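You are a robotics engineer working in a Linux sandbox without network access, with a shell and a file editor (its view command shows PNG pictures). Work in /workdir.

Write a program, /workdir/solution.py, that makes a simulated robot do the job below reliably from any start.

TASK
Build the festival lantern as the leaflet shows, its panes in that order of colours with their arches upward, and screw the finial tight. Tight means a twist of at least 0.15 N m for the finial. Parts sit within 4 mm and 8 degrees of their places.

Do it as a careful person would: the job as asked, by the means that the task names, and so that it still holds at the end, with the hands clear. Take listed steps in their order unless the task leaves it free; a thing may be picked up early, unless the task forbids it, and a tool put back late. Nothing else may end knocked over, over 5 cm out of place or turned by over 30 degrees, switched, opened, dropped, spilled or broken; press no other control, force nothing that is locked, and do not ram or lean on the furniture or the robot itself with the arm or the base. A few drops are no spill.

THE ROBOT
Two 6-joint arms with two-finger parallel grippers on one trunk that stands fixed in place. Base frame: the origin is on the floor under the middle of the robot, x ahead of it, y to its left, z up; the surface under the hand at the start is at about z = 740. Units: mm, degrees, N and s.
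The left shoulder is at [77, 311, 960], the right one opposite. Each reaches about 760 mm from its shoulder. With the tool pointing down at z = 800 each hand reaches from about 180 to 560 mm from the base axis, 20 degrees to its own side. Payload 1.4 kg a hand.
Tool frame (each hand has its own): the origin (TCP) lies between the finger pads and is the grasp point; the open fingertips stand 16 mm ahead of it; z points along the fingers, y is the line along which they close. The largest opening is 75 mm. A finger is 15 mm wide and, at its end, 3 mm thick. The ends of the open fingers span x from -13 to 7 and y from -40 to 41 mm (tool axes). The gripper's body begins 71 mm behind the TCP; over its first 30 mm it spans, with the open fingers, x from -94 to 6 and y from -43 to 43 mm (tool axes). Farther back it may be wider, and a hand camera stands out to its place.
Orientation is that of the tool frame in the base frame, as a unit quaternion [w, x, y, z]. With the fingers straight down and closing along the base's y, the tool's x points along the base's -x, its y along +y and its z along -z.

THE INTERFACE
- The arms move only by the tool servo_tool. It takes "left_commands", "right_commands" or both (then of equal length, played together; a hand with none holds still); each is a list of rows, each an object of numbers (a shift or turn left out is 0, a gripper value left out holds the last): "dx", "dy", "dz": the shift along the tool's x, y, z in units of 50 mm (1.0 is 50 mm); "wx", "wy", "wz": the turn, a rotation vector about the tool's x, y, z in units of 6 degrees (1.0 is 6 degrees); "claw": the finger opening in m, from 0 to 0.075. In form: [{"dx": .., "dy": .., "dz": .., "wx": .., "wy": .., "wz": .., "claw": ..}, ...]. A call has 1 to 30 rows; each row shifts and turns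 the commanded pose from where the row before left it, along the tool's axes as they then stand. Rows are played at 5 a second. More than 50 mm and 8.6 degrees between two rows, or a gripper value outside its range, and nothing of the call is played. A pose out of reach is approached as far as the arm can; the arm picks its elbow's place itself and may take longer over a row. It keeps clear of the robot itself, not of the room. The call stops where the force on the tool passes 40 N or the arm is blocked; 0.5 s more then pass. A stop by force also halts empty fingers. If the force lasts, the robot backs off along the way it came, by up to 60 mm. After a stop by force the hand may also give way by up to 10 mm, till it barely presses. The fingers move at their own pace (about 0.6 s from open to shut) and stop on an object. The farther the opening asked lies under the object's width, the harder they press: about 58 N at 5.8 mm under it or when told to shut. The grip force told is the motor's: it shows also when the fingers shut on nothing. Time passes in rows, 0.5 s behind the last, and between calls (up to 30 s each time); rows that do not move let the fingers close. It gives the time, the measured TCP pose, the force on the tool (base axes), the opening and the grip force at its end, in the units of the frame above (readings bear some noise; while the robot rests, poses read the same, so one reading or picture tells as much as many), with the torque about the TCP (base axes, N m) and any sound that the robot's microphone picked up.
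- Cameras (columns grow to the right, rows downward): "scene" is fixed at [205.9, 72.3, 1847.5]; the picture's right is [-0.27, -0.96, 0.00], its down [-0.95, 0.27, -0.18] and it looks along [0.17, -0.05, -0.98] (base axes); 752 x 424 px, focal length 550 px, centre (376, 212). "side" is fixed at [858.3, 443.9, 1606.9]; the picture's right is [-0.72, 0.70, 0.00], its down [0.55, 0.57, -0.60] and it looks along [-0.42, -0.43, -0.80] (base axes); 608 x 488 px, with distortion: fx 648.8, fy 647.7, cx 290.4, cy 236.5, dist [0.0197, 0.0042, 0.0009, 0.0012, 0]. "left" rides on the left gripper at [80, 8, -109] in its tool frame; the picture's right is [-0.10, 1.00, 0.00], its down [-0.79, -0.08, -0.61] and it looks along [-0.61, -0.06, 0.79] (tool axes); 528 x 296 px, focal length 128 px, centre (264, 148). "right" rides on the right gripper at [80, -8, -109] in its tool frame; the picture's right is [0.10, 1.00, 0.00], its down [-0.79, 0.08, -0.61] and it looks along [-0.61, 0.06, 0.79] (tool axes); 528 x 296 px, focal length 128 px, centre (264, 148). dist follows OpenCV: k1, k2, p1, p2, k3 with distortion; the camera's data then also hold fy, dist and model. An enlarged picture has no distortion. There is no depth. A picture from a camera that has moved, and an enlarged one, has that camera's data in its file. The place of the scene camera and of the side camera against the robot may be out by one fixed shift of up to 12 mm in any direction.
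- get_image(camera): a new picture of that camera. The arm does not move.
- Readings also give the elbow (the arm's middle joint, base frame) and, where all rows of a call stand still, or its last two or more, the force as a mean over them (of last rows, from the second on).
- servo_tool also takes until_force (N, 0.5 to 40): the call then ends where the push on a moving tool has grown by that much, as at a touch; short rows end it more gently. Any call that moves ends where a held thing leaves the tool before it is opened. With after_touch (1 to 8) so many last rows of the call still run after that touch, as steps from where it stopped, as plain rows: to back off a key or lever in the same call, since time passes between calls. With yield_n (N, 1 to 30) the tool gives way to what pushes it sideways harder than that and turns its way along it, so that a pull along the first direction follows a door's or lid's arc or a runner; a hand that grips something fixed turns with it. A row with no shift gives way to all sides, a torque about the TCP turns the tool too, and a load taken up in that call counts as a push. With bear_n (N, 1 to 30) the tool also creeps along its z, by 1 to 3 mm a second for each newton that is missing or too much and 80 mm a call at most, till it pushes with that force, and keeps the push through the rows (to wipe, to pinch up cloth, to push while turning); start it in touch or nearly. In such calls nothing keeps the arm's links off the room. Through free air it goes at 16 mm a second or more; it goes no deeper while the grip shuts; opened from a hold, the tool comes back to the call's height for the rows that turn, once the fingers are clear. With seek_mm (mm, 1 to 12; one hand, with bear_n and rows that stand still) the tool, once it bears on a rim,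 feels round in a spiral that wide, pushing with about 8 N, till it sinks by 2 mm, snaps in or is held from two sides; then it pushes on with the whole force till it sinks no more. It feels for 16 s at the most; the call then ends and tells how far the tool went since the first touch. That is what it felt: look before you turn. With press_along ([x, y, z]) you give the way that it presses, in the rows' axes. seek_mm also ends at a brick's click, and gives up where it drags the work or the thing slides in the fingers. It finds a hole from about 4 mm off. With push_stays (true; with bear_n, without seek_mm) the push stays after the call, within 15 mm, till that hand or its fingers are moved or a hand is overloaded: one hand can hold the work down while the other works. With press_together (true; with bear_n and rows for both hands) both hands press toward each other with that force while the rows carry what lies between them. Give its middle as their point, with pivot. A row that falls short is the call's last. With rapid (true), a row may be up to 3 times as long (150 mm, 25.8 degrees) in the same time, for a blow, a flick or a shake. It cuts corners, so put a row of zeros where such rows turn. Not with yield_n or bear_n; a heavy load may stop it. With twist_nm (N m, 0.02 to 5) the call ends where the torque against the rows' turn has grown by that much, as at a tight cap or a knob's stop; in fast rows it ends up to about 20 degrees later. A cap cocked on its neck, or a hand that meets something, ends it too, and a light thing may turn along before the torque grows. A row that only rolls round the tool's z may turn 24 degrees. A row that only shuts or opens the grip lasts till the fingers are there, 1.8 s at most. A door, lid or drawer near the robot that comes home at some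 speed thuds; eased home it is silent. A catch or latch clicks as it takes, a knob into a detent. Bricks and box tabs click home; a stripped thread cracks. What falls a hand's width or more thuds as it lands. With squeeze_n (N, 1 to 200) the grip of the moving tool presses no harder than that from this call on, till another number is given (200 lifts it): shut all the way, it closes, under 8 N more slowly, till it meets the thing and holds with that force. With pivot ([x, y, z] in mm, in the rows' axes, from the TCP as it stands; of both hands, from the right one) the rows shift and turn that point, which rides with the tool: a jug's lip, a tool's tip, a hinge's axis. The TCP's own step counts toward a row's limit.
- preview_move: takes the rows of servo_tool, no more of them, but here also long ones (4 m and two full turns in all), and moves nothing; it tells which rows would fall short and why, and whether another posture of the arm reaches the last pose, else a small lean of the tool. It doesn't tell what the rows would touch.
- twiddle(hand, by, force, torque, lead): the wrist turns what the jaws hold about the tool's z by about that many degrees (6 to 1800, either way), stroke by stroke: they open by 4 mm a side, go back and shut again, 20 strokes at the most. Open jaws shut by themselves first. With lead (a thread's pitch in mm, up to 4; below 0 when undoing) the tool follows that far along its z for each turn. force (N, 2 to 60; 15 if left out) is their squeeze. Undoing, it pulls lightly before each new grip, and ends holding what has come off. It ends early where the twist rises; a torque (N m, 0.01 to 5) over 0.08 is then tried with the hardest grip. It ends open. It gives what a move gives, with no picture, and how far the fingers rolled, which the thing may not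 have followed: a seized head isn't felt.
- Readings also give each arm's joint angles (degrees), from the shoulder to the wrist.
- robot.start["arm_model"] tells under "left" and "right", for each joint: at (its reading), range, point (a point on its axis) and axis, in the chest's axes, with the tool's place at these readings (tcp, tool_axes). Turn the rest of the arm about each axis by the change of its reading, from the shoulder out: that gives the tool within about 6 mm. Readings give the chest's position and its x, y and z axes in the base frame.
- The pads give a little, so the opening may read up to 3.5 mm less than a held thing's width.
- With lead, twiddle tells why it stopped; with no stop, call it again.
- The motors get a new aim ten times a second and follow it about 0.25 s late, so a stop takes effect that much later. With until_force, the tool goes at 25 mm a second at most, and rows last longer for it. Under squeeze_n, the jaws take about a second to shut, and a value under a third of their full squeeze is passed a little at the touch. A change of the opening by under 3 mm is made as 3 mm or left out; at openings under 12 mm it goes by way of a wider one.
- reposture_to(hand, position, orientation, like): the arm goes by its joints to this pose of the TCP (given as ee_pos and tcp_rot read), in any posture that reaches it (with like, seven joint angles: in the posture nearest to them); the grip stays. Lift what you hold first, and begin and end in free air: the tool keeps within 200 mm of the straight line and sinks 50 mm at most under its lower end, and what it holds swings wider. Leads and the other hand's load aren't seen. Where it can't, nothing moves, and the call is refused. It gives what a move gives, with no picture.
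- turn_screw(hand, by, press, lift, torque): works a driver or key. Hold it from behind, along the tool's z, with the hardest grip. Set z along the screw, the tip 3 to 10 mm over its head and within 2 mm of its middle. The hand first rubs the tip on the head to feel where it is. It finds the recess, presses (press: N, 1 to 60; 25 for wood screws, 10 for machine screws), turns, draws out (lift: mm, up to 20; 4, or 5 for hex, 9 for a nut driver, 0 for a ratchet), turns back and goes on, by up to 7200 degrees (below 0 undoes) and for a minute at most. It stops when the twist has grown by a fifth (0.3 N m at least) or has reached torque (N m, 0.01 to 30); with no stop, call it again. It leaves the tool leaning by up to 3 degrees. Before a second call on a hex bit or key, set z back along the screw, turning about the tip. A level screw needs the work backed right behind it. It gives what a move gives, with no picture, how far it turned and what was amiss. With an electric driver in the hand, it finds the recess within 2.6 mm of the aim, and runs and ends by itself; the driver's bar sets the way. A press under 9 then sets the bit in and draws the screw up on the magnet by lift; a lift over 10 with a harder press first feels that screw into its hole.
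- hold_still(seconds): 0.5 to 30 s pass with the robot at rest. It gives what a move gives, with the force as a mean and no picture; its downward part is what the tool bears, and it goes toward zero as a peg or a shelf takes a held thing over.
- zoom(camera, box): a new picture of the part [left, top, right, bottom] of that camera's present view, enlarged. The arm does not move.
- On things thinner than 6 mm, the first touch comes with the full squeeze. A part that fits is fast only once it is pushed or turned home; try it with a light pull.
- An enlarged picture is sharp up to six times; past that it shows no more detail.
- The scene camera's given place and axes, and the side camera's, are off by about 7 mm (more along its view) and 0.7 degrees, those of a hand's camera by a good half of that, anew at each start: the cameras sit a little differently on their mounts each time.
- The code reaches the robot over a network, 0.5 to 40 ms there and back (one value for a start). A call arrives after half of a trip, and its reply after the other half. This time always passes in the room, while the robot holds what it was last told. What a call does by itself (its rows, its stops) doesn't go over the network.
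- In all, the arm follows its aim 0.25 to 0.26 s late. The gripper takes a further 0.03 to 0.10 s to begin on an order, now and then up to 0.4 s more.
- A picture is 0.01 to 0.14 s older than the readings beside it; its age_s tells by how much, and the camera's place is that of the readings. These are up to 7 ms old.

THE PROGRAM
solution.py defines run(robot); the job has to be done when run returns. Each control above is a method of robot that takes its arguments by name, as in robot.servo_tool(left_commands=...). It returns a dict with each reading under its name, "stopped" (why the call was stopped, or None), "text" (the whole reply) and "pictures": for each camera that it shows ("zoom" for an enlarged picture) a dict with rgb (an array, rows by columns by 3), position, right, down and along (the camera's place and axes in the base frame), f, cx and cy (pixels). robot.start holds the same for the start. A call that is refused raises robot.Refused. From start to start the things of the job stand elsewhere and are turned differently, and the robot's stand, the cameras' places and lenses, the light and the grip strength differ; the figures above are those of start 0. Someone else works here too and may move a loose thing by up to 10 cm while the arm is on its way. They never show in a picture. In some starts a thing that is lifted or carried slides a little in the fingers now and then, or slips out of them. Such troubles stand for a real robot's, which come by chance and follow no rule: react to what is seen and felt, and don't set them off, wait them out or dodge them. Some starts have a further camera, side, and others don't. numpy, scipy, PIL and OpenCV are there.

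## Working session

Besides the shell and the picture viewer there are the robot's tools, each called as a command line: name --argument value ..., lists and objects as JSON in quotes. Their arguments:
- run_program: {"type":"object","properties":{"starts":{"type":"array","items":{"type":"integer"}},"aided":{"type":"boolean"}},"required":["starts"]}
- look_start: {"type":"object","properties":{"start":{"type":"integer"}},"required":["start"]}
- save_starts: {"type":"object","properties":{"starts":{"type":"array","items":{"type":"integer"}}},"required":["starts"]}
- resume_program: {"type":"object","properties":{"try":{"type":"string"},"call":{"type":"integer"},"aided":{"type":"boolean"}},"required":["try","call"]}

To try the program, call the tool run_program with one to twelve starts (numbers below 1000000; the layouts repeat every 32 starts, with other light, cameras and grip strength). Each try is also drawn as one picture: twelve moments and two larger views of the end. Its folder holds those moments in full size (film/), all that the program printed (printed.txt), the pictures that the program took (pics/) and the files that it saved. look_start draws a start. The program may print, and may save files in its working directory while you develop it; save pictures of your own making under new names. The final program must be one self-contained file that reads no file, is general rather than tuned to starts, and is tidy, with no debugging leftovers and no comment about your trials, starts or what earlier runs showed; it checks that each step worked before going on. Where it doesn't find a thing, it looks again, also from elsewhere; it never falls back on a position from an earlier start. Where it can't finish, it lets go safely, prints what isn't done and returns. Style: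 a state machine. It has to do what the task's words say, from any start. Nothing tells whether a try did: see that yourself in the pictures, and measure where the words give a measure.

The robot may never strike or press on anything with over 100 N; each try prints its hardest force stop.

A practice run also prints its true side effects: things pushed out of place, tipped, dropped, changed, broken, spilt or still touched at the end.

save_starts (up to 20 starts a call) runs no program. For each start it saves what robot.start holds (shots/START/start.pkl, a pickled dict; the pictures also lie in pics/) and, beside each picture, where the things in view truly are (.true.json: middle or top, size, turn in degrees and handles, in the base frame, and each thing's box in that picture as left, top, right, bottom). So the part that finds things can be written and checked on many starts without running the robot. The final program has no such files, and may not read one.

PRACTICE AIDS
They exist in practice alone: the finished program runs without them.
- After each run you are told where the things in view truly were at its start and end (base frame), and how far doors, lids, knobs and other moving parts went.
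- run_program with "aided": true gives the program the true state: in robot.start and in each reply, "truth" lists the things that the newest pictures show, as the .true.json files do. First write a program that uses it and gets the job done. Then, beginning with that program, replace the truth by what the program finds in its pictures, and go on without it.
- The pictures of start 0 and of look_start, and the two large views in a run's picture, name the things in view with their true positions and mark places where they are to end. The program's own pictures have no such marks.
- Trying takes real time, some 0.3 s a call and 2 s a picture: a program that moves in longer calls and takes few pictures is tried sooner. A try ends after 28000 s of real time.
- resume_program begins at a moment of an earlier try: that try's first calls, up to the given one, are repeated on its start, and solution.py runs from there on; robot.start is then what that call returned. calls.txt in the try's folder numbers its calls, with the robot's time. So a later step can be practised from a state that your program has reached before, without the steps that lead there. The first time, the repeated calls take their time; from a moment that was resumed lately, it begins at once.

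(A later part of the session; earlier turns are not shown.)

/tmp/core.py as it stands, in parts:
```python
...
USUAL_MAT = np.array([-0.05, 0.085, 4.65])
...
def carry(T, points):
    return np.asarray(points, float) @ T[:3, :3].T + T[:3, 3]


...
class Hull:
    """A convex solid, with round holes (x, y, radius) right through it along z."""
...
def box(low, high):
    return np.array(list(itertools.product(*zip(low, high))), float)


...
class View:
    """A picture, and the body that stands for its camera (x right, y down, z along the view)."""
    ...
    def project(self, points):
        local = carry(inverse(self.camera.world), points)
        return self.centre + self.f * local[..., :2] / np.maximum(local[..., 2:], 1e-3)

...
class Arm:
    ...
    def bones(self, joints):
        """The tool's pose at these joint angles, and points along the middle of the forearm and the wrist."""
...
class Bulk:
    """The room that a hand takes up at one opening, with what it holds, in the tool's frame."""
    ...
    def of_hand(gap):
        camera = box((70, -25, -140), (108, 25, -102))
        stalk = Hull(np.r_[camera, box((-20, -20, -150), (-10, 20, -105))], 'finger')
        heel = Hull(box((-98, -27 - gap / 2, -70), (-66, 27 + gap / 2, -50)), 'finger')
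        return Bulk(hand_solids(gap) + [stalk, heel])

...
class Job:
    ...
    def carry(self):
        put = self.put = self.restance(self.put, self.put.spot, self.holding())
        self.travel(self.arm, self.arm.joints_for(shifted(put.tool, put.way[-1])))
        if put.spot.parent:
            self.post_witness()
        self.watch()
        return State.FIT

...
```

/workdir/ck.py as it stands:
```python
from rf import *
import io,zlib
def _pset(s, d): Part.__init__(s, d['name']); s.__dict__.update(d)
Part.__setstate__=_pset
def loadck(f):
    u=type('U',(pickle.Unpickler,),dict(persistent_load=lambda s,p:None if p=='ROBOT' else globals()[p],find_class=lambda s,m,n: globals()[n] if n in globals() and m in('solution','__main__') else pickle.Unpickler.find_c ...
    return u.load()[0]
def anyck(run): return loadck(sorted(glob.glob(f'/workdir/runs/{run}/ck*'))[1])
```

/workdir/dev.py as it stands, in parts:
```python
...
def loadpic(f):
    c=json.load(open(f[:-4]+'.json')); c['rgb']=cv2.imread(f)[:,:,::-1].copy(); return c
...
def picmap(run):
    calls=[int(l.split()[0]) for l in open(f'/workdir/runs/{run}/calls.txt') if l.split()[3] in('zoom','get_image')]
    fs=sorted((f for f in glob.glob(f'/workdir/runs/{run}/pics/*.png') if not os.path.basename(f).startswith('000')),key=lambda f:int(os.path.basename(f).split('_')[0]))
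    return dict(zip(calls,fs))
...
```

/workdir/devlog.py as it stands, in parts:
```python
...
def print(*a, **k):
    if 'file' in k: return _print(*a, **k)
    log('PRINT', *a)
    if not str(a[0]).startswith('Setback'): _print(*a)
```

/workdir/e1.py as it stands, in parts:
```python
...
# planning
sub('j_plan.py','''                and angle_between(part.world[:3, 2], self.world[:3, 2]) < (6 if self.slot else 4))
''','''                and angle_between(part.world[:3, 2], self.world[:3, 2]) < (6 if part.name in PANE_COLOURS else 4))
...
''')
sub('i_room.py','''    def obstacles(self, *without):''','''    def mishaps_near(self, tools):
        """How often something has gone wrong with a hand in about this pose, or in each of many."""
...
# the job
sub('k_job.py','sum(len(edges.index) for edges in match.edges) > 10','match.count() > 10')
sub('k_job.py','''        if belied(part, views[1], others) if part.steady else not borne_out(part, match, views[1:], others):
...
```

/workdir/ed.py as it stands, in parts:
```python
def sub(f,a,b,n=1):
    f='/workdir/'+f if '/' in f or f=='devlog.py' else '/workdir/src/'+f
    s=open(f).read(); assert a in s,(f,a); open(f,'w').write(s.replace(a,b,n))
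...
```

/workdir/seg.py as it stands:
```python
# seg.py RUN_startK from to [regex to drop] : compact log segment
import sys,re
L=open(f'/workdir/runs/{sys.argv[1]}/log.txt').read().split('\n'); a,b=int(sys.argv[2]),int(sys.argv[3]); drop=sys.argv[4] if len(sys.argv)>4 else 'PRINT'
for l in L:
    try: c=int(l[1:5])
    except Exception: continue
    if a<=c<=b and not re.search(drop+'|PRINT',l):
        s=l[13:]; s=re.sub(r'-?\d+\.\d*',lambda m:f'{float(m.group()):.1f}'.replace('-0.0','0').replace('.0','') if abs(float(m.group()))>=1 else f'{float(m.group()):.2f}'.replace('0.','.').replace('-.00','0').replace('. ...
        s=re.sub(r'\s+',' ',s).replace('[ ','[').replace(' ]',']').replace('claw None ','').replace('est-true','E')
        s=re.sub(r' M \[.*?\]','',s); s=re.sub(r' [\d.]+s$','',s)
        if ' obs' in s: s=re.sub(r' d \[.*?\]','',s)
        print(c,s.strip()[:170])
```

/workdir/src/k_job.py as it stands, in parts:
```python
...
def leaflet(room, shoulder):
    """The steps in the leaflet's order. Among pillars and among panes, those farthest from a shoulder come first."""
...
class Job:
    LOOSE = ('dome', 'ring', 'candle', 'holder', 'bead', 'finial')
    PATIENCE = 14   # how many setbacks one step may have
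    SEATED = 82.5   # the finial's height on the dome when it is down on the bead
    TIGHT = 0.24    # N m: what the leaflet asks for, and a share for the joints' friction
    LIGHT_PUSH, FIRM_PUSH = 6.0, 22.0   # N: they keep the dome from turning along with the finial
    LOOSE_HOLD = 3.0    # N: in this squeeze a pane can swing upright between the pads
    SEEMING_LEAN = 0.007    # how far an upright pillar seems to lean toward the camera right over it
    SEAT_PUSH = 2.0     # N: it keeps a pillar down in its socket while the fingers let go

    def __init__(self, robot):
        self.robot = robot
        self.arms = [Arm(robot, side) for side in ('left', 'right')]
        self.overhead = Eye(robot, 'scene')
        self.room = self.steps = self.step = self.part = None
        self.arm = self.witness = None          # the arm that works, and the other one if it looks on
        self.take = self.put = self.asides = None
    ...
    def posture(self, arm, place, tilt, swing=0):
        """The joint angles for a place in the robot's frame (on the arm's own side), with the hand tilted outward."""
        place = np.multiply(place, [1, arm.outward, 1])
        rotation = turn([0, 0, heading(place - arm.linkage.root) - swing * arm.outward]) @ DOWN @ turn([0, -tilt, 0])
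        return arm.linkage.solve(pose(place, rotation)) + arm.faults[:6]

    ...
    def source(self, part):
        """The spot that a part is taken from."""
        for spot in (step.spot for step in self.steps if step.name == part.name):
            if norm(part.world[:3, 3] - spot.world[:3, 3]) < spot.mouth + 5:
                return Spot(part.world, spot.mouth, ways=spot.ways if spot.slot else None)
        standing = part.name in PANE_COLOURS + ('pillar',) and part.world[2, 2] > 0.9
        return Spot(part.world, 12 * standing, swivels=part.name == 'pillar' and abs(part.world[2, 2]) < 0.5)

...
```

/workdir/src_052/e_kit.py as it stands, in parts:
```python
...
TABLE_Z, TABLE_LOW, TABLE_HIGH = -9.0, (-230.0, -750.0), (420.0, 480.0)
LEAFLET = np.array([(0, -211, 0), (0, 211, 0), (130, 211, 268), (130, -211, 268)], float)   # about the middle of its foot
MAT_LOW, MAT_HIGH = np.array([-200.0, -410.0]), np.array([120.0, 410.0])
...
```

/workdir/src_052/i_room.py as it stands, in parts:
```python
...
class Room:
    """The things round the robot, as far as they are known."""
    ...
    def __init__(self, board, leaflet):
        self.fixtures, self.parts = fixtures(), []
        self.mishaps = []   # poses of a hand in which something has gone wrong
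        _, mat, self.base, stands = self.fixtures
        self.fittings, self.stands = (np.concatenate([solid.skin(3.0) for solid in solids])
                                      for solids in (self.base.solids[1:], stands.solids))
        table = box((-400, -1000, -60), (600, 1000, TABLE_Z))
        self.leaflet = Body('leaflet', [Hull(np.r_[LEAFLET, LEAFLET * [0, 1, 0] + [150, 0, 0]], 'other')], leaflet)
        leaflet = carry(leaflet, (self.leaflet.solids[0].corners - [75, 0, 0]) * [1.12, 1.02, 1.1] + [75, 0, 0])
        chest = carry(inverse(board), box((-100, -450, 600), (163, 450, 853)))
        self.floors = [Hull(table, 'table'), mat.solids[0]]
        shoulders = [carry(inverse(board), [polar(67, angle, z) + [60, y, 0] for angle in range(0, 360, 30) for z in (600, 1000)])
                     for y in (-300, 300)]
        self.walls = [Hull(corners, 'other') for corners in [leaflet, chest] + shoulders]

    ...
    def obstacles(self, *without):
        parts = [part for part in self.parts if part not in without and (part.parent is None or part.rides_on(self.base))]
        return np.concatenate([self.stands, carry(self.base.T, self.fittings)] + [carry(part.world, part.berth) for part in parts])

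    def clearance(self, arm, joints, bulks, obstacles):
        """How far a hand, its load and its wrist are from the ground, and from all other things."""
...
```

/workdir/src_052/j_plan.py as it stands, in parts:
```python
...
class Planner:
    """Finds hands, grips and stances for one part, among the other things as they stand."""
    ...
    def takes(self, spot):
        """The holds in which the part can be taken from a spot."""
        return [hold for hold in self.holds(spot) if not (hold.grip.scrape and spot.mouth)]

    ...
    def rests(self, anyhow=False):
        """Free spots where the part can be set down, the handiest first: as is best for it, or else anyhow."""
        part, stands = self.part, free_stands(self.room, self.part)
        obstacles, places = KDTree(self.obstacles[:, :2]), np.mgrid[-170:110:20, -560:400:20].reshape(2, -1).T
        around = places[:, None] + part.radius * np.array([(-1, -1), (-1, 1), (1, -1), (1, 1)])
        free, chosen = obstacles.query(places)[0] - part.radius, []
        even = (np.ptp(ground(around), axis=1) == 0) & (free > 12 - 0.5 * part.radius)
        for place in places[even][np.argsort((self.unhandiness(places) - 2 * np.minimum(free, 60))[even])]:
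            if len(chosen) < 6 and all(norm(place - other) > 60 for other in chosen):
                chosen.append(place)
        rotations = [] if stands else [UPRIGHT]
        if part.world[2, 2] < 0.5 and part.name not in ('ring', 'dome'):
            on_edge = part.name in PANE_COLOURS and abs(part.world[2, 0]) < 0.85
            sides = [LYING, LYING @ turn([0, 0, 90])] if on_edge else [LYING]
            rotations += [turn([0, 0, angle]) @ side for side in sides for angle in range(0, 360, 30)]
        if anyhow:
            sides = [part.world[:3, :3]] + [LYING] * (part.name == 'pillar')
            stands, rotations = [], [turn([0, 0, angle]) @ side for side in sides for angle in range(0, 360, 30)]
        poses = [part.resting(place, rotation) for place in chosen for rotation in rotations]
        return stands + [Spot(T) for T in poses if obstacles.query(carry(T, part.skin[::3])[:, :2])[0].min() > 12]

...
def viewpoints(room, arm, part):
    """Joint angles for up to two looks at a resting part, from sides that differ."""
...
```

```bash
cd /workdir && export OMP_NUM_THREADS=1 OPENBLAS_NUM_THREADS=1 && cat > t_wall.py <<'E'
from ck import *
for run,lo,hi in (('054_start205',550,640),('045_start99',815,860)):
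  for f in sorted(glob.glob(f'runs/{run}/ck*_recover.pkl')):
    n=int(f.split('ck')[1][:4])
    if lo<n<hi:
        j=loadck(f); a=j.arms[1]; T,L=a.bones(a.joints); sk=carry(T,Bulk.of_hand(31).skin)
        print(run,n,L[:,1].round(),sk[:,1].min().round())
# how far to the right do ordinary runs go?
for run in sorted(glob.glob('runs/051_start*')):
    m=0
    for f in sorted(glob.glob(f'{run}/ck*')):
        j=loadck(f); a=j.arms[1]; T,L=a.bones(a.joints); m=min(m,L[:,1].min())
    print(run,round(m),[ (p.name,p.T[1,3].round()) for p in loadck(sorted(glob.glob(f'{run}/ck*'))[0]).room.parts if p.T[1,3]<-400])
E
python3 t_wall.py | cut -c1-250
```

```text
054_start205 554 [-516. -542. -567. -593. -618. -620. -622. -651. -680.] -679.0
054_start205 562 [-528. -553. -578. -602. -627. -626. -626. -653. -680.] -682.0
054_start205 570 [-520. -546. -571. -596. -621. -622. -623. -652. -680.] -680.0
054_start205 578 [-531. -555. -580. -605. -629. -627. -625. -653. -680.] -676.0
054_start205 586 [-531. -556. -580. -605. -629. -627. -625. -652. -679.] -680.0
054_start205 594 [-520. -545. -570. -594. -619. -621. -623. -651. -680.] -683.0
054_start205 602 [-530. -554. -579. -603. -628. -626. -625. -652. -679.] -679.0
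054_start205 610 [-519. -544. -569. -594. -619. -621. -624. -652. -680.] -685.0
054_start205 618 [-508. -534. -561. -587. -613. -617. -621. -651. -681.] -677.0
054_start205 626 [-532. -557. -581. -605. -630. -627. -625. -652. -680.] -673.0
045_start99 817 [-542. -563. -584. -605. -626. -629. -631. -655. -679.] -687.0
045_start99 824 [-556. -576. -597. -618. -639. -637. -635. -657. -679.] -679.0
045_start99 831 [-551. -572. -592. -613. -634. -634. -633. -656. -678.] -689.0
runs/051_start162 -518 [('dome', np.float64(-438.0))]
runs/051_start163 -676 [('dome', np.float64(-449.0))]
runs/051_start164 -576 []
runs/051_start166 -622 [('dome', np.float64(-431.0)), ('candle', np.float64(-493.0))]
runs/051_start169 -563 []
runs/051_start170 -564 []
runs/051_start171 -617 [('dome', np.float64(-424.0)), ('candle', np.float64(-415.0)), ('finial', np.float64(-437.0))]
runs/051_start172 -675 [('dome', np.float64(-410.0)), ('bead', np.float64(-466.0))]
runs/051_start174 -525 []
runs/051_start177 -627 [('candle', np.float64(-452.0))]
runs/051_start181 -522 []
runs/051_start182 -569 [('bead', np.float64(-458.0)), ('finial', np.float64(-442.0))]
```

```bash
cd /workdir && python3 seg.py 054_start203 404 530 'obs|play|^[0-9]+ pillar' | cut -c1-230 | head -70; echo; python3 seg.py 054_start193 800 1070 'obs|play|^[0-9]+ pillar' | cut -c1-200 | head -50
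```

```text
406 FIND find_near False pillar [58.9 -41.6 16] ax[-.03 -.07] | E [-82.1 -109.7 66] tilt 97 z1 perched False moved 0
406 STATE search pillar sb1 rt674
416 FIND find_part True pillar [172.4 -264.5 -1.9] ax[-15.9 55] | E [.72 -.60 -.84] tilt 90 z0 perched False moved 210.6
416 STATE examine pillar sb1 rt687
422 FIND find_near True pillar [173.3 -263.1 -1.8] ax[-16.1 55] | E [1.4 .80 -.70] tilt 90 z0 perched False moved 1.6
422 STATE choose pillar sb1 rt696
422 STATE examine pillar sb1 rt696
428 FIND find_near False pillar [-1.7 -67.6 15.9] ax[-.10 .09] | E [-59.8 126.5 52.9] tilt 103 z1 perched False moved 0
428 STATE search pillar sb2 rt704
437 FIND find_part True pillar [110.8 111.5 10.6] ax[32.3 -46.6] | E [-.35 .38 -.24] tilt 97 z-.15 perched True moved 207.7
437 STATE examine pillar sb2 rt713
444 FIND find_near True pillar [110.5 111.7 10.9] ax[32 -47] | E [-.98 .25 1.2] tilt 97 z-.13 perched True moved 1.6
444 STATE choose pillar sb2 rt722
444 STATE examine pillar sb2 rt722
450 FIND find_near False pillar [66.4 24.2 16.1] ax[-.16 .03] | E [-74.8 -43.8 66] tilt 97 z1 perched False moved 0
450 STATE search pillar sb3 rt728
459 FIND find_part True pillar [62.2 -143.1 30.3] ax[-4.6 -55.1] | E [-.07 -.02 .38] tilt 103 z-.26 perched True moved 224.7
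459 STATE examine pillar sb3 rt737
465 FIND find_near True pillar [63.9 -142.6 27.7] ax[-5.6 -55.6] | E [.64 .03 -.02] tilt 103 z-.22 perched True moved .80
465 STATE choose pillar sb3 rt745
465 STATE plan pillar sb3 rt745
465 take l at [87 76 11] tilt43 w14.4 c27.6 q[19 66 63 9 91 13] | put l at [-176 -73 7] tilt50 w14.4 c1.2 q[55 41 116 -23 108 17]
465 STATE fetch pillar sb3 rt748
470 pillar [109.9 111.9 11.1] ax[32.4 -46.7] | E [-1.1 .74 1.2] tilt 97 moved [-.01 .32 -.49 .52 -.02 -.05] sup 84/.79
470 SETBACK fetch the hand has no room for the pillar
470 STATE recover pillar sb4 rt759
470 STATE examine pillar sb4 rt759
476 FIND find_near True pillar [110.3 111.8 11.1] ax[32 -46.9] | E [-1.1 .43 1.3] tilt 97 z-.13 perched True moved .30
476 STATE choose pillar sb4 rt765
476 STATE plan pillar sb4 rt765
476 take l at [87 76 11] tilt43 w14.4 c26.9 q[19 66 63 9 91 13] | put l at [-176 -73 7] tilt50 w14.4 c1.2 q[55 41 116 -24 108 17]
476 STATE fetch pillar sb4 rt768
479 pillar [109.5 111.8 11.5] ax[32.4 -46.6] | E [-1.5 .66 1.3] tilt 97 moved [.07 .79 -.44 .62 -.23 -.06] sup 81/.75
479 SETBACK fetch the hand has no room for the pillar
479 STATE recover pillar sb5 rt772
479 STATE examine pillar sb5 rt772
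485 FIND find_near True pillar [110.3 111.8 11.1] ax[32 -47] | E [-1.1 .31 1.2] tilt 97 z-.13 perched True moved .60
485 STATE choose pillar sb5 rt778
485 STATE plan pillar sb5 rt778
485 take l at [87 76 11] tilt44 w14.4 c27 q[18 65 65 8 88 15] | put l at [-176 -73 7] tilt50 w14.4 c1.2 q[55 41 116 -24 108 17]
485 STATE fetch pillar sb5 rt781
488 pillar [109.8 111.8 11.3] ax[32.4 -46.6] | E [-1.2 .66 1.2] tilt 97 moved [.04 .48 -.36 .62 -.06 -.06] sup 76/.73
488 SETBACK fetch the hand has no room for the pillar
488 STATE recover pillar sb6 rt786
488 STATE examine pillar sb6 rt786
494 FIND find_near True pillar [110.3 111.9 11.1] ax[32 -47] | E [-1.1 .42 1.4] tilt 97 z-.13 perched True moved .30
494 STATE choose pillar sb6 rt792
494 STATE plan pillar sb6 rt792
494 take l at [87 76 11] tilt43 w14.4 c27.3 q[20 66 63 10 92 12] | put l at [-176 -73 7] tilt50 w14.4 c1.2 q[55 41 116 -24 108 17]
494 STATE fetch pillar sb6 rt796
497 pillar [109.9 111.8 11.2] ax[32.4 -46.7] | E [-1.1 .68 1.3] tilt 97 moved [-.04 .36 -.22 .54 .08 -.06] sup 82/.79
500 pillar [109.2 112.3 11.2] ax[32.6 -46.5] | E [-1.7 1.3 1.2] tilt 97 moved [-.26 .22 -.80 .27 .03 -.03] sup 65/.70
503 pillar [108.9 112.5 10.8] ax[33 -46.3] | E [-1.6 .64 1.2] tilt 97 moved [-.42 -.03 -.21 .27 .51 -.05] sup 64/.67
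506 pillar [108.8 112.5 10.8] ax[33.3 -46.1] | E [-1.4 .86 1.2] tilt 97 moved [-.14 .06 -.09 .30 .29 -.04] sup 60/.64
509 pillar [108.7 112.4 10.6] ax[33.2 -46.2] | E [-1.5 .69 1.2] tilt 97 moved [-.20 .01 .07 -.21 .15 .01] sup 65/.66
512 pillar [108.8 112.4 10.4] ax[33.1 -46.2] | E [-1.6 .64 1.2] tilt 97 moved [-.09 -.12 .01 -.18 .07 .01] sup 62/.66
515 pillar [108.8 112.5 10.4] ax[33.3 -46.1] | E [-1.4 .77 1.3] tilt 97 moved [0 -.01 -.03 .13 .16 -.02] sup 59/.63
518 pillar [108.7 112.5 10.3] ax[33.3 -46.2] | E [-1.6 .72 1.3] tilt 97 moved [-.20 0 -.04 -.11 .10 0] sup 57/.62
523 pillar [80.8 104 15.4] ax[50 -27.5] | E [-4.9 .65 5.4] tilt 101 moved [-1.9 .50 -.12 .10 1.3 .01] sup 29/.59
524 FIND find_in_hand True pillar [80.9 104.1 15.3] ax[50 -27.4] | E [-4.9 .77 5.1] tilt 101 z-.10 perched False moved .40
524 STATE carry pillar sb6 rt867
524 SETBACK carry the hand has no room for the pillar
524 STATE recover pillar sb7 rt867
524 STATE plan pillar sb7 rt867
524 take l at [95 96 11] tilt47 w14.4 c59.1 q[24 64 69 1 99 -24] | put l at [-157 -55 16] tilt52 w14.4 c1 q[50 40 121 -32 86 -10]
524 STATE carry pillar sb7 rt892
528 pillar [-167.3 -52 26.3] ax[30 -48.5] | E [-2.6 3.2 4.7] tilt 101 moved [.19 -.15 .03 -.06 .37 0] sup 30/.61
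528 STATE fit pillar sb7 rt966

801 TEXT heard: thud
802 LAB BOOM 5 [(-141, 0, 818), (-173, 0, 818), (-164, 2, 819)] [None, None, None] [-.30 .10 .10]
803 TEXT heard: thud
806 DOUBTFUL ['pillar [59.8 -39.4 16.1] ax[-.04 -.06] | E [45.8 12.5 34.1] tilt 90', 'pillar [1.6 -70.2 16] ax[-.05 .04] | E [-12.5 -18.1 34] tilt 90']
806 STATE choose pillar sb0 rt1344
806 STATE examine pillar sb0 rt1344
814 FIND find_near True pillar [67 -46 35.7] ax[-56.9 -7] | E [.44 -.53 .75] tilt 90 z0 perched True moved 57.8
814 STATE choose pillar sb0 rt1358
814 STATE examine pillar sb0 rt1358
822 FIND find_near False pillar [1.6 -70.3 16] ax[-.05 .04] | E [-12.4 -18.3 34] tilt 90 z1 perched False moved 0
822 STATE search pillar sb1 rt1370
831 FIND find_part True pillar [130 -.21 -1.8] ax[27.8 50.1] | E [-.25 .13 .17] tilt 90 z0 perched False moved 205.8
831 STATE examine pillar sb1 rt1386
837 FIND find_near True pillar [129.8 -.72 -.80] ax[27.6 50.2] | E [-.63 -.27 1.3] tilt 90 z0 perched False moved 1.2
837 STATE choose pillar sb1 rt1398
837 STATE examine pillar sb1 rt1398
843 FIND find_near False pillar [62.2 26 16.1] ax[-.06 -.03] | E [48.2 78 34.1] tilt 90 z1 perched False moved 0
843 STATE search pillar sb2 rt1408
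851 FIND find_part False pillar [62.2 26 16.1] ax[-.06 -.03] | E [48.2 78 34.1] tilt 90 z1 perched False moved 0
858 FIND find_part False pillar [62.2 26 16.1] ax[-.06 -.03] | E [48.2 78 34.1] tilt 90 z1 perched False moved 0
865 FIND find_part False pillar [62.2 26 16.1] ax[-.06 -.03] | E [48.2 78 34.1] tilt 90 z1 perched False moved 0
872 FIND find_part False pillar [62.2 26 16.1] ax[-.06 -.03] | E [48.2 78 34.1] tilt 90 z1 perched False moved 0
880 FIND find_part False pillar [62.2 26 16.1] ax[-.06 -.03] | E [48.2 78 34.1] tilt 90 z1 perched False moved 0
887 FIND find_part False pillar [62.2 26 16.1] ax[-.06 -.03] | E [48.2 78 34.1] tilt 90 z1 perched False moved 0
894 FIND find_part True pillar [20.8 -315.9 6.5] ax[-41.8 -39] | E [-31.9 -299.9 -25] tilt 90 z.07 perched True moved 390.8
894 STATE examine pillar sb2 rt1484
901 FIND find_near False pillar [20.8 -315.9 6.5] ax[-41.8 -39] | E [-31.9 -299.9 -25] tilt 90 z.07 perched True moved 0
901 STATE search pillar sb3 rt1499
909 FIND find_part False pillar [20.8 -315.9 6.5] ax[-41.8 -39] | E [-31.9 -299.9 -25] tilt 90 z.07 perched True moved 0
916 FIND find_part False pillar [20.8 -315.9 6.5] ax[-41.8 -39] | E [-31.9 -299.9 -25] tilt 90 z.07 perched True moved 0
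923 FIND find_part False pillar [20.8 -315.9 6.5] ax[-41.8 -39] | E [-31.9 -299.9 -25] tilt 90 z.07 perched True moved 0
930 FIND find_part False pillar [20.8 -315.9 6.5] ax[-41.8 -39] | E [-31.9 -299.9 -25] tilt 90 z.07 perched True moved 0
938 FIND find_part False pillar [20.8 -315.9 6.5] ax[-41.8 -39] | E [-31.9 -299.9 -25] tilt 90 z.07 perched True moved 0
945 FIND find_part False pillar [20.8 -315.9 6.5] ax[-41.8 -39] | E [-31.9 -299.9 -25] tilt 90 z.07 perched True moved 0
952 FIND find_part True pillar [-46 -393.3 11.1] ax[30.7 48.3] | E [-31.6 -296.6 -26.3] tilt 90 z-.05 perched True moved 3.5
952 STATE examine pillar sb3 rt1569
959 FIND find_near False pillar [-46 -393.3 11.1] ax[30.7 48.3] | E [-31.6 -296.6 -26.3] tilt 90 z-.05 perched True moved 0
959 STATE search pillar sb4 rt1585
967 FIND find_part False pillar [-46 -393.3 11.1] ax[30.7 48.3] | E [-31.6 -296.6 -26.3] tilt 90 z-.05 perched True moved 0
974 FIND find_part False pillar [-46 -393.3 11.1] ax[30.7 48.3] | E [-31.6 -296.6 -26.3] tilt 90 z-.05 perched True moved 0
981 FIND find_part False pillar [-46 -393.3 11.1] ax[30.7 48.3] | E [-31.6 -296.6 -26.3] tilt 90 z-.05 perched True moved 0
988 FIND find_part False pillar [-46 -393.3 11.1] ax[30.7 48.3] | E [-31.6 -296.6 -26.3] tilt 90 z-.05 perched True moved 0
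996 FIND find_part False pillar [-46 -393.3 11.1] ax[30.7 48.3] | E [-31.6 -296.6 -26.3] tilt 90 z-.05 perched True moved 0
1003 FIND find_part False pillar [-46 -393.3 11.1] ax[30.7 48.3] | E [-31.6 -296.6 -26.3] tilt 90 z-.05 perched True moved 0
1010 FIND find_part False pillar [-46 -393.3 11.1] ax[30.7 48.3] | E [-31.6 -296.6 -26.3] tilt 90 z-.05 perched True moved 0
1010 SETBACK search the pillar is not to be seen
1010 STATE recover pillar sb9 rt1665
1010 STATE examine pillar sb9 rt1665
1017 FIND find_near False pillar [-46 -393.3 11.1] ax[30.7 48.3] | E [-31.6 -296.6 -26.3] tilt 90 z-.05 perched True moved 0
1017 STATE search pillar sb10 rt1679
```

```bash
cd /workdir && export OMP_NUM_THREADS=1 OPENBLAS_NUM_THREADS=1 && cat dev.py | cut -c1-200 | head -40; cat > t_wall.py <<'E'
from ck import *
ims=[]
for run in ('054_start205','051_start162','051_start171'):
    j=anyck(run); pm=picmap(run); f=[pm[c] for c in sorted(pm) if 'scene' in str(pm[c])][0]
    v=View(loadpic(f),j.overhead.body,USUAL_MAT); im=cv2.resize(v.rgb[:,:,::-1].astype(np.uint8),None,fx=2,fy=2,interpolation=cv2.INTER_CUBIC)
    for y,c in ((-680,(0,0,255)),(-700,(0,255,0)),(-720,(255,0,0))):
        for x in range(-240,441,20):
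            p=v.project(np.array([x,y,-9.]))*2+.5; cv2.circle(im,tuple(int(a) for a in p),1,c,-1)
    for x,c in ((-250,(0,0,255)),(-230,(0,255,0)),(420,(0,255,0)),(450,(0,0,255))):
        for y in range(-700,500,30):
            p=v.project(np.array([x,y,-9.]))*2+.5; cv2.circle(im,tuple(int(a) for a in p),1,c,-1)
    ims.append(im)
cv2.imwrite('v/a.png',np.vstack(ims[:2]))
E
python3 t_wall.py | cut -c1-250
```

```text
import os, pickle, json, glob, sys, time
_src=''.join(open(f).read() for f in sorted(glob.glob('/workdir/src/*.py')))
open('/tmp/core.py','w').write(_src)
exec(compile(_src,'/tmp/core.py','exec'))
np.set_printoptions(precision=2, suppress=True, linewidth=200)
ORIGIN={0:(465,-30),1:(465,20),2:(465,-80),3:(565,70),4:(465,-30),5:(465,20),6:(515,20),7:(515,-80),8:(465,-80),9:(415,-30),10:(465,-30),11:(515,20),12:(565,70),13:(465,20),14:(515,-80),15:(565,-30),1
def origin(n): return np.array([*ORIGIN[n%32],749.])
def q2R(q): return Rotation.from_quat([q[1],q[2],q[3],q[0]]).as_matrix()
def loadpic(f):
    c=json.load(open(f[:-4]+'.json')); c['rgb']=cv2.imread(f)[:,:,::-1].copy(); return c
def cam_pose(c):
    u,_,v=np.linalg.svd(np.array([c['right'],c['down'],c['along']],float).T); return pose(c['position'],u@v)
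def overlay(view,scene,scale=2,match=None,spacing=3,only=None):
    im=cv2.resize(view.rgb[:,:,::-1],None,fx=scale,fy=scale,interpolation=cv2.INTER_CUBIC)
    eye=view.camera.world[:3,3]
    for b in only or scene:
        if not b.solids: continue
        loc,d=view.outline(b,spacing); P=carry(b.world,loc); px=view.project(P); i=np.flatnonzero(view.inside(px))
        if not len(i): continue
        al=unit(view.project(P[i]+.01*d[i]@b.world[:3,:3].T)-px[i]); n=al[:,::-1]*[1,-1]
        dep,_,_=view.cast(scene,np.r_[px[i]-.004*n,px[i]+.004*n]); ok=np.abs(dep.reshape(2,-1).min(0)-np.linalg.norm(P[i]-eye,axis=1))<1.2
        for p in px[i][ok]:
            q=np.round((p+.5)*scale-.5).astype(int); im[q[1]:q[1]+1,q[0]:q[0]+1]=(0,255,0)
    if match:
        for e in match.edges:
            if e.view is view:
                for p,w,m in zip(e.found,e.weight,e.misses()):
                    if w>.3 and abs(m)>1.5: cv2.circle(im,tuple(np.round((p+.5)*scale-.5).astype(int)),1,(0,0,255),-1)
    return im
def sheet(ims,nc,out):
    H=max(i.shape[0] for i in ims); W=max(i.shape[1] for i in ims)
    ims=[cv2.copyMakeBorder(i,0,H-i.shape[0],0,W-i.shape[1],0) for i in ims]
    while len(ims)%nc: ims.append(ims[0]*0)
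    cv2.imwrite(out,np.vstack([np.hstack(ims[i:i+nc]) for i in range(0,len(ims),nc)]))
def stocked():
    s=fixtures()+[Body('pillar',SOLIDS['pillar'],T.copy()) for T in PILLAR_STANDS]
    return s+[Body(c,SOLIDS[c],T.copy()) for c,T in zip(['pink','blue','blue','green','green','pink'],PANE_STANDS)]
def wide_of(run,o):
    "the wide picture that belongs to an observation record"
    best=None
```

View /workdir/v/a.png

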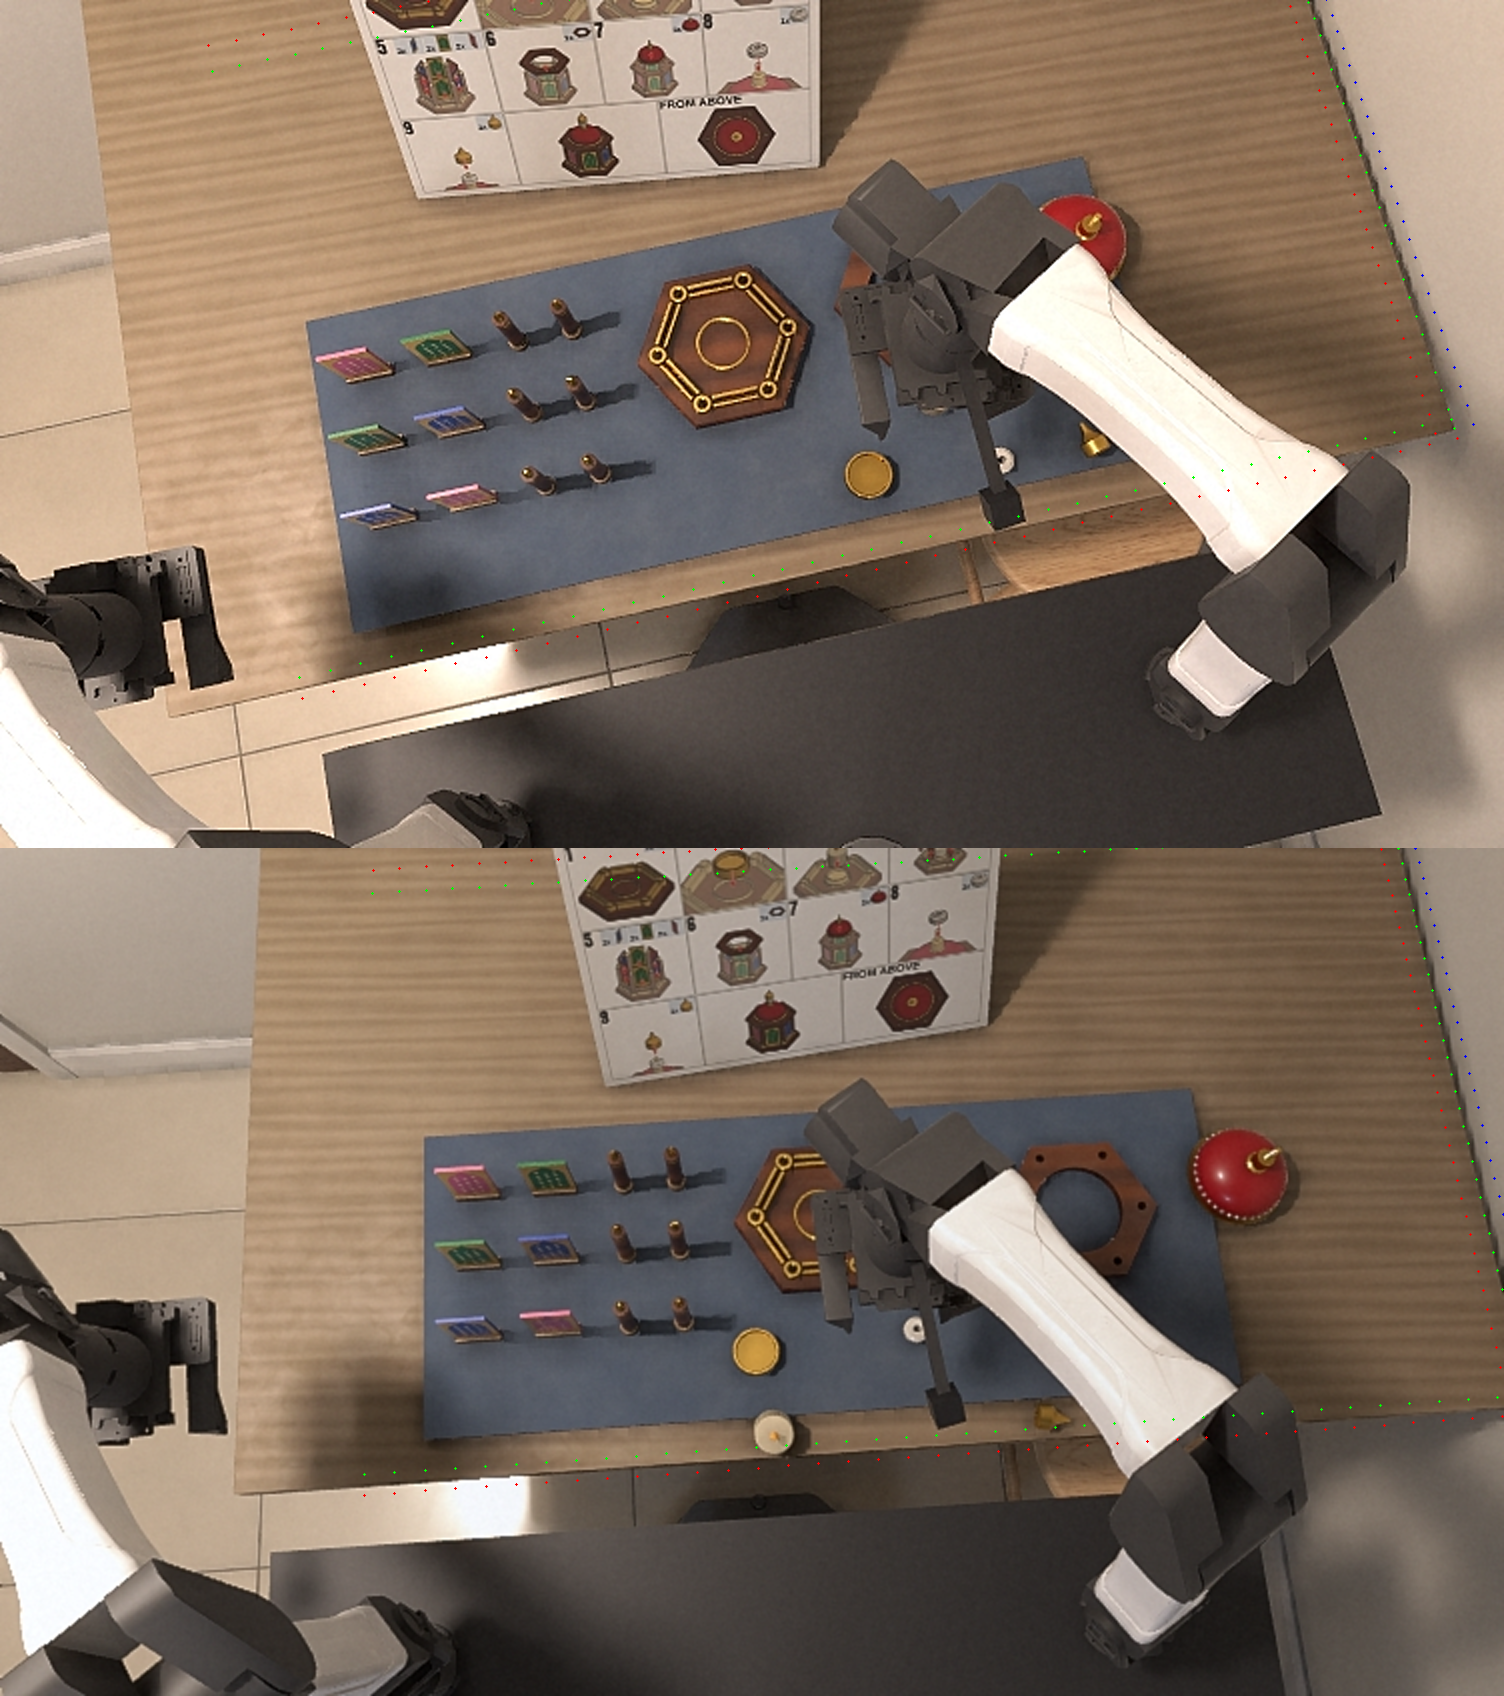

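```bash
cd /workdir && export OMP_NUM_THREADS=1 OPENBLAS_NUM_THREADS=1 && cp -r src src_054 && python3 - <<'E'
from ed import *
sub('i_room.py',"""        self.walls = [Hull(corners, 'other') for corners in [leaflet, chest] + shoulders]""","""        wall = box((-900, WALL_Y - 200, -100), (900, WALL_Y, 1200))
        self.walls = [Hull(corners, 'other') for corners in [leaflet, chest, wall] + shoulders]""")
sub('e_kit.py',"""LEAFLET = np""","""WALL_Y = -706.0     # the table stands against a wall at its right end
LEAFLET = np""")
sub('k_job.py',"SEAT_PUSH = 2.0 ","SEAT_PUSH = 1.2 ")
sub('j_plan.py',"np.mgrid[-170:110:20, -560:400:20]","np.mgrid[-170:110:20, -480:400:20]")
E
grep -n "TABLE_LOW\|TABLE_HIGH" src/*.py | cut -c1-170
cat > t_wall.py <<'E'
from ck import *
seen=set()
for run in sorted(glob.glob('runs/0[45][1589]_start*')):
    n=int(run.split('start')[1])
    if not glob.glob(f'{run}/ck*') or n%32 in seen: continue
    seen.add(n%32)
    j=loadck(sorted(glob.glob(f'{run}/ck*'))[0]); a=j.arms[1]
    old=j.room; r=Room(a.board,old.leaflet.T); r.parts=old.parts; r.fixtures,r.base=old.fixtures,old.base
    q=j.posture(a,(190,500,1000),0); T,L=a.bones(q)
    s=f'{n%32} park {L[:,1].min():.0f} {np.round(r.clearance(a,q,[Bulk.of_hand(75)],r.obstacles()))}'
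    for p in r.parts:
        if p.T[1,3]<-380:
            c=[]
            for room in (old,r):
                pl=Planner(room,j.arms,p); t=pl.takes(j.source(p)); c.append((len(t),round(t[0].cost+t[0].grip.cost,1) if t else None))
            s+=f' | {p.name} {p.T[:2,3].round()} {c} vp{len(viewpoints(r,a,p))}'
    print(s,flush=True)
E
python3 t_wall.py | sed 's/np.float64//g' | cut -c1-300
```

```text
src/e_kit.py:4:TABLE_Z, TABLE_LOW, TABLE_HIGH = -9.0, (-230.0, -750.0), (420.0, 480.0)
src/e_kit.py:37:    return [Body('table', [Hull(box((*TABLE_LOW, -40), (*TABLE_HIGH, TABLE_Z)), 'table')]),
0 park -566 [25. 25.] | dome [ -52. -405.] [(25, (1.3)), (25, (1.3))] vp2 | bead [ 101. -428.] [(15, (3.1)), (15, (3.1))] vp2
2 park -525 [25. 25.] | dome [  16. -438.] [(25, (1.8)), (25, (1.8))] vp2
5 park -629 [25. 25.] | candle [ -25. -446.] [(10, (1.3)), (10, (1.3))] vp2 | bead [-118. -461.] [(17, (1.0)), (17, (1.0))] vp2 | finial [  89. -394.] [(24, (4.5)), (24, (4.5))] vp2
4 park -585 [25. 25.] | dome [ -33. -398.] [(25, (1.2)), (25, (1.2))] vp2
6 park -619 [25. 25.] | dome [  78. -430.] [(20, (2.3)), (20, (2.3))] vp2 | candle [-139. -493.] [(10, (1.2)), (10, (1.2))] vp2
7 park -530 [25. 25.] | dome [ 119. -394.] [(10, (2.9)), (10, (2.9))] vp2 | holder [ -11. -402.] [(10, (1.7)), (10, (1.7))] vp2
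8 park -523 [25. 25.]
9 park -581 [25. 25.]
10 park -571 [25. 25.] | bead [-131. -413.] [(32, (1.7)), (32, (1.7))] vp2
11 park -624 [25. 25.] | dome [ 108. -424.] [(17, (2.5)), (17, (2.5))] vp2 | candle [-130. -415.] [(14, (1.4)), (14, (1.4))] vp2 | finial [ -34. -436.] [(13, (5.3)), (13, (5.3))] vp2
1 park -614 [25. 25.] | dome [  10. -383.] [(25, (1.4)), (25, (1.4))] vp2
3 park -671 [25. -7.] | dome [-111. -448.] [(25, (1.4)), (25, (1.4))] vp2
12 park -677 [ 25. -13.] | dome [ 114. -410.] [(6, (3.0)), (6, (3.0))] vp2 | bead [-178. -466.] [(17, (1.1)), (17, (1.1))] vp2
13 park -620 [25. 25.]
14 park -519 [25. 25.]
15 park -571 [25. 25.] | bead [  -9. -475.] [(15, (2.1)), (15, (2.1))] vp2
16 park -624 [25. 25.] | dome [ 129. -399.] [(14, (2.6)), (14, (2.6))] vp2 | bead [-148. -404.] [(22, (1.0)), (22, (1.0))] vp2
17 park -604 [25. 25.] | candle [-129. -452.] [(10, (1.2)), (10, (1.2))] vp2
18 park -614 [25. 25.] | dome [  16. -387.] [(25, (1.5)), (25, (1.5))] vp2
19 park -605 [25. 25.] | dome [  30. -426.] [(25, (2.0)), (25, (2.0))] vp2
20 park -616 [25. 25.] | holder [ -45. -452.] [(9, (1.2)), (9, (1.2))] vp2
21 park -514 [25. 25.] | dome [-128. -394.] [(25, (1.3)), (25, (1.3))] vp2
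22 park -577 [25. 25.] | dome [  42. -395.] [(22, (2.1)), (22, (2.1))] vp2 | bead [-148. -458.] [(17, (1.2)), (17, (1.2))] vp2 | finial [ -24. -442.] [(9, (3.8)), (9, (3.8))] vp2
23 park -612 [25. 25.] | dome [ -55. -426.] [(25, (1.3)), (25, (1.3))] vp2
```

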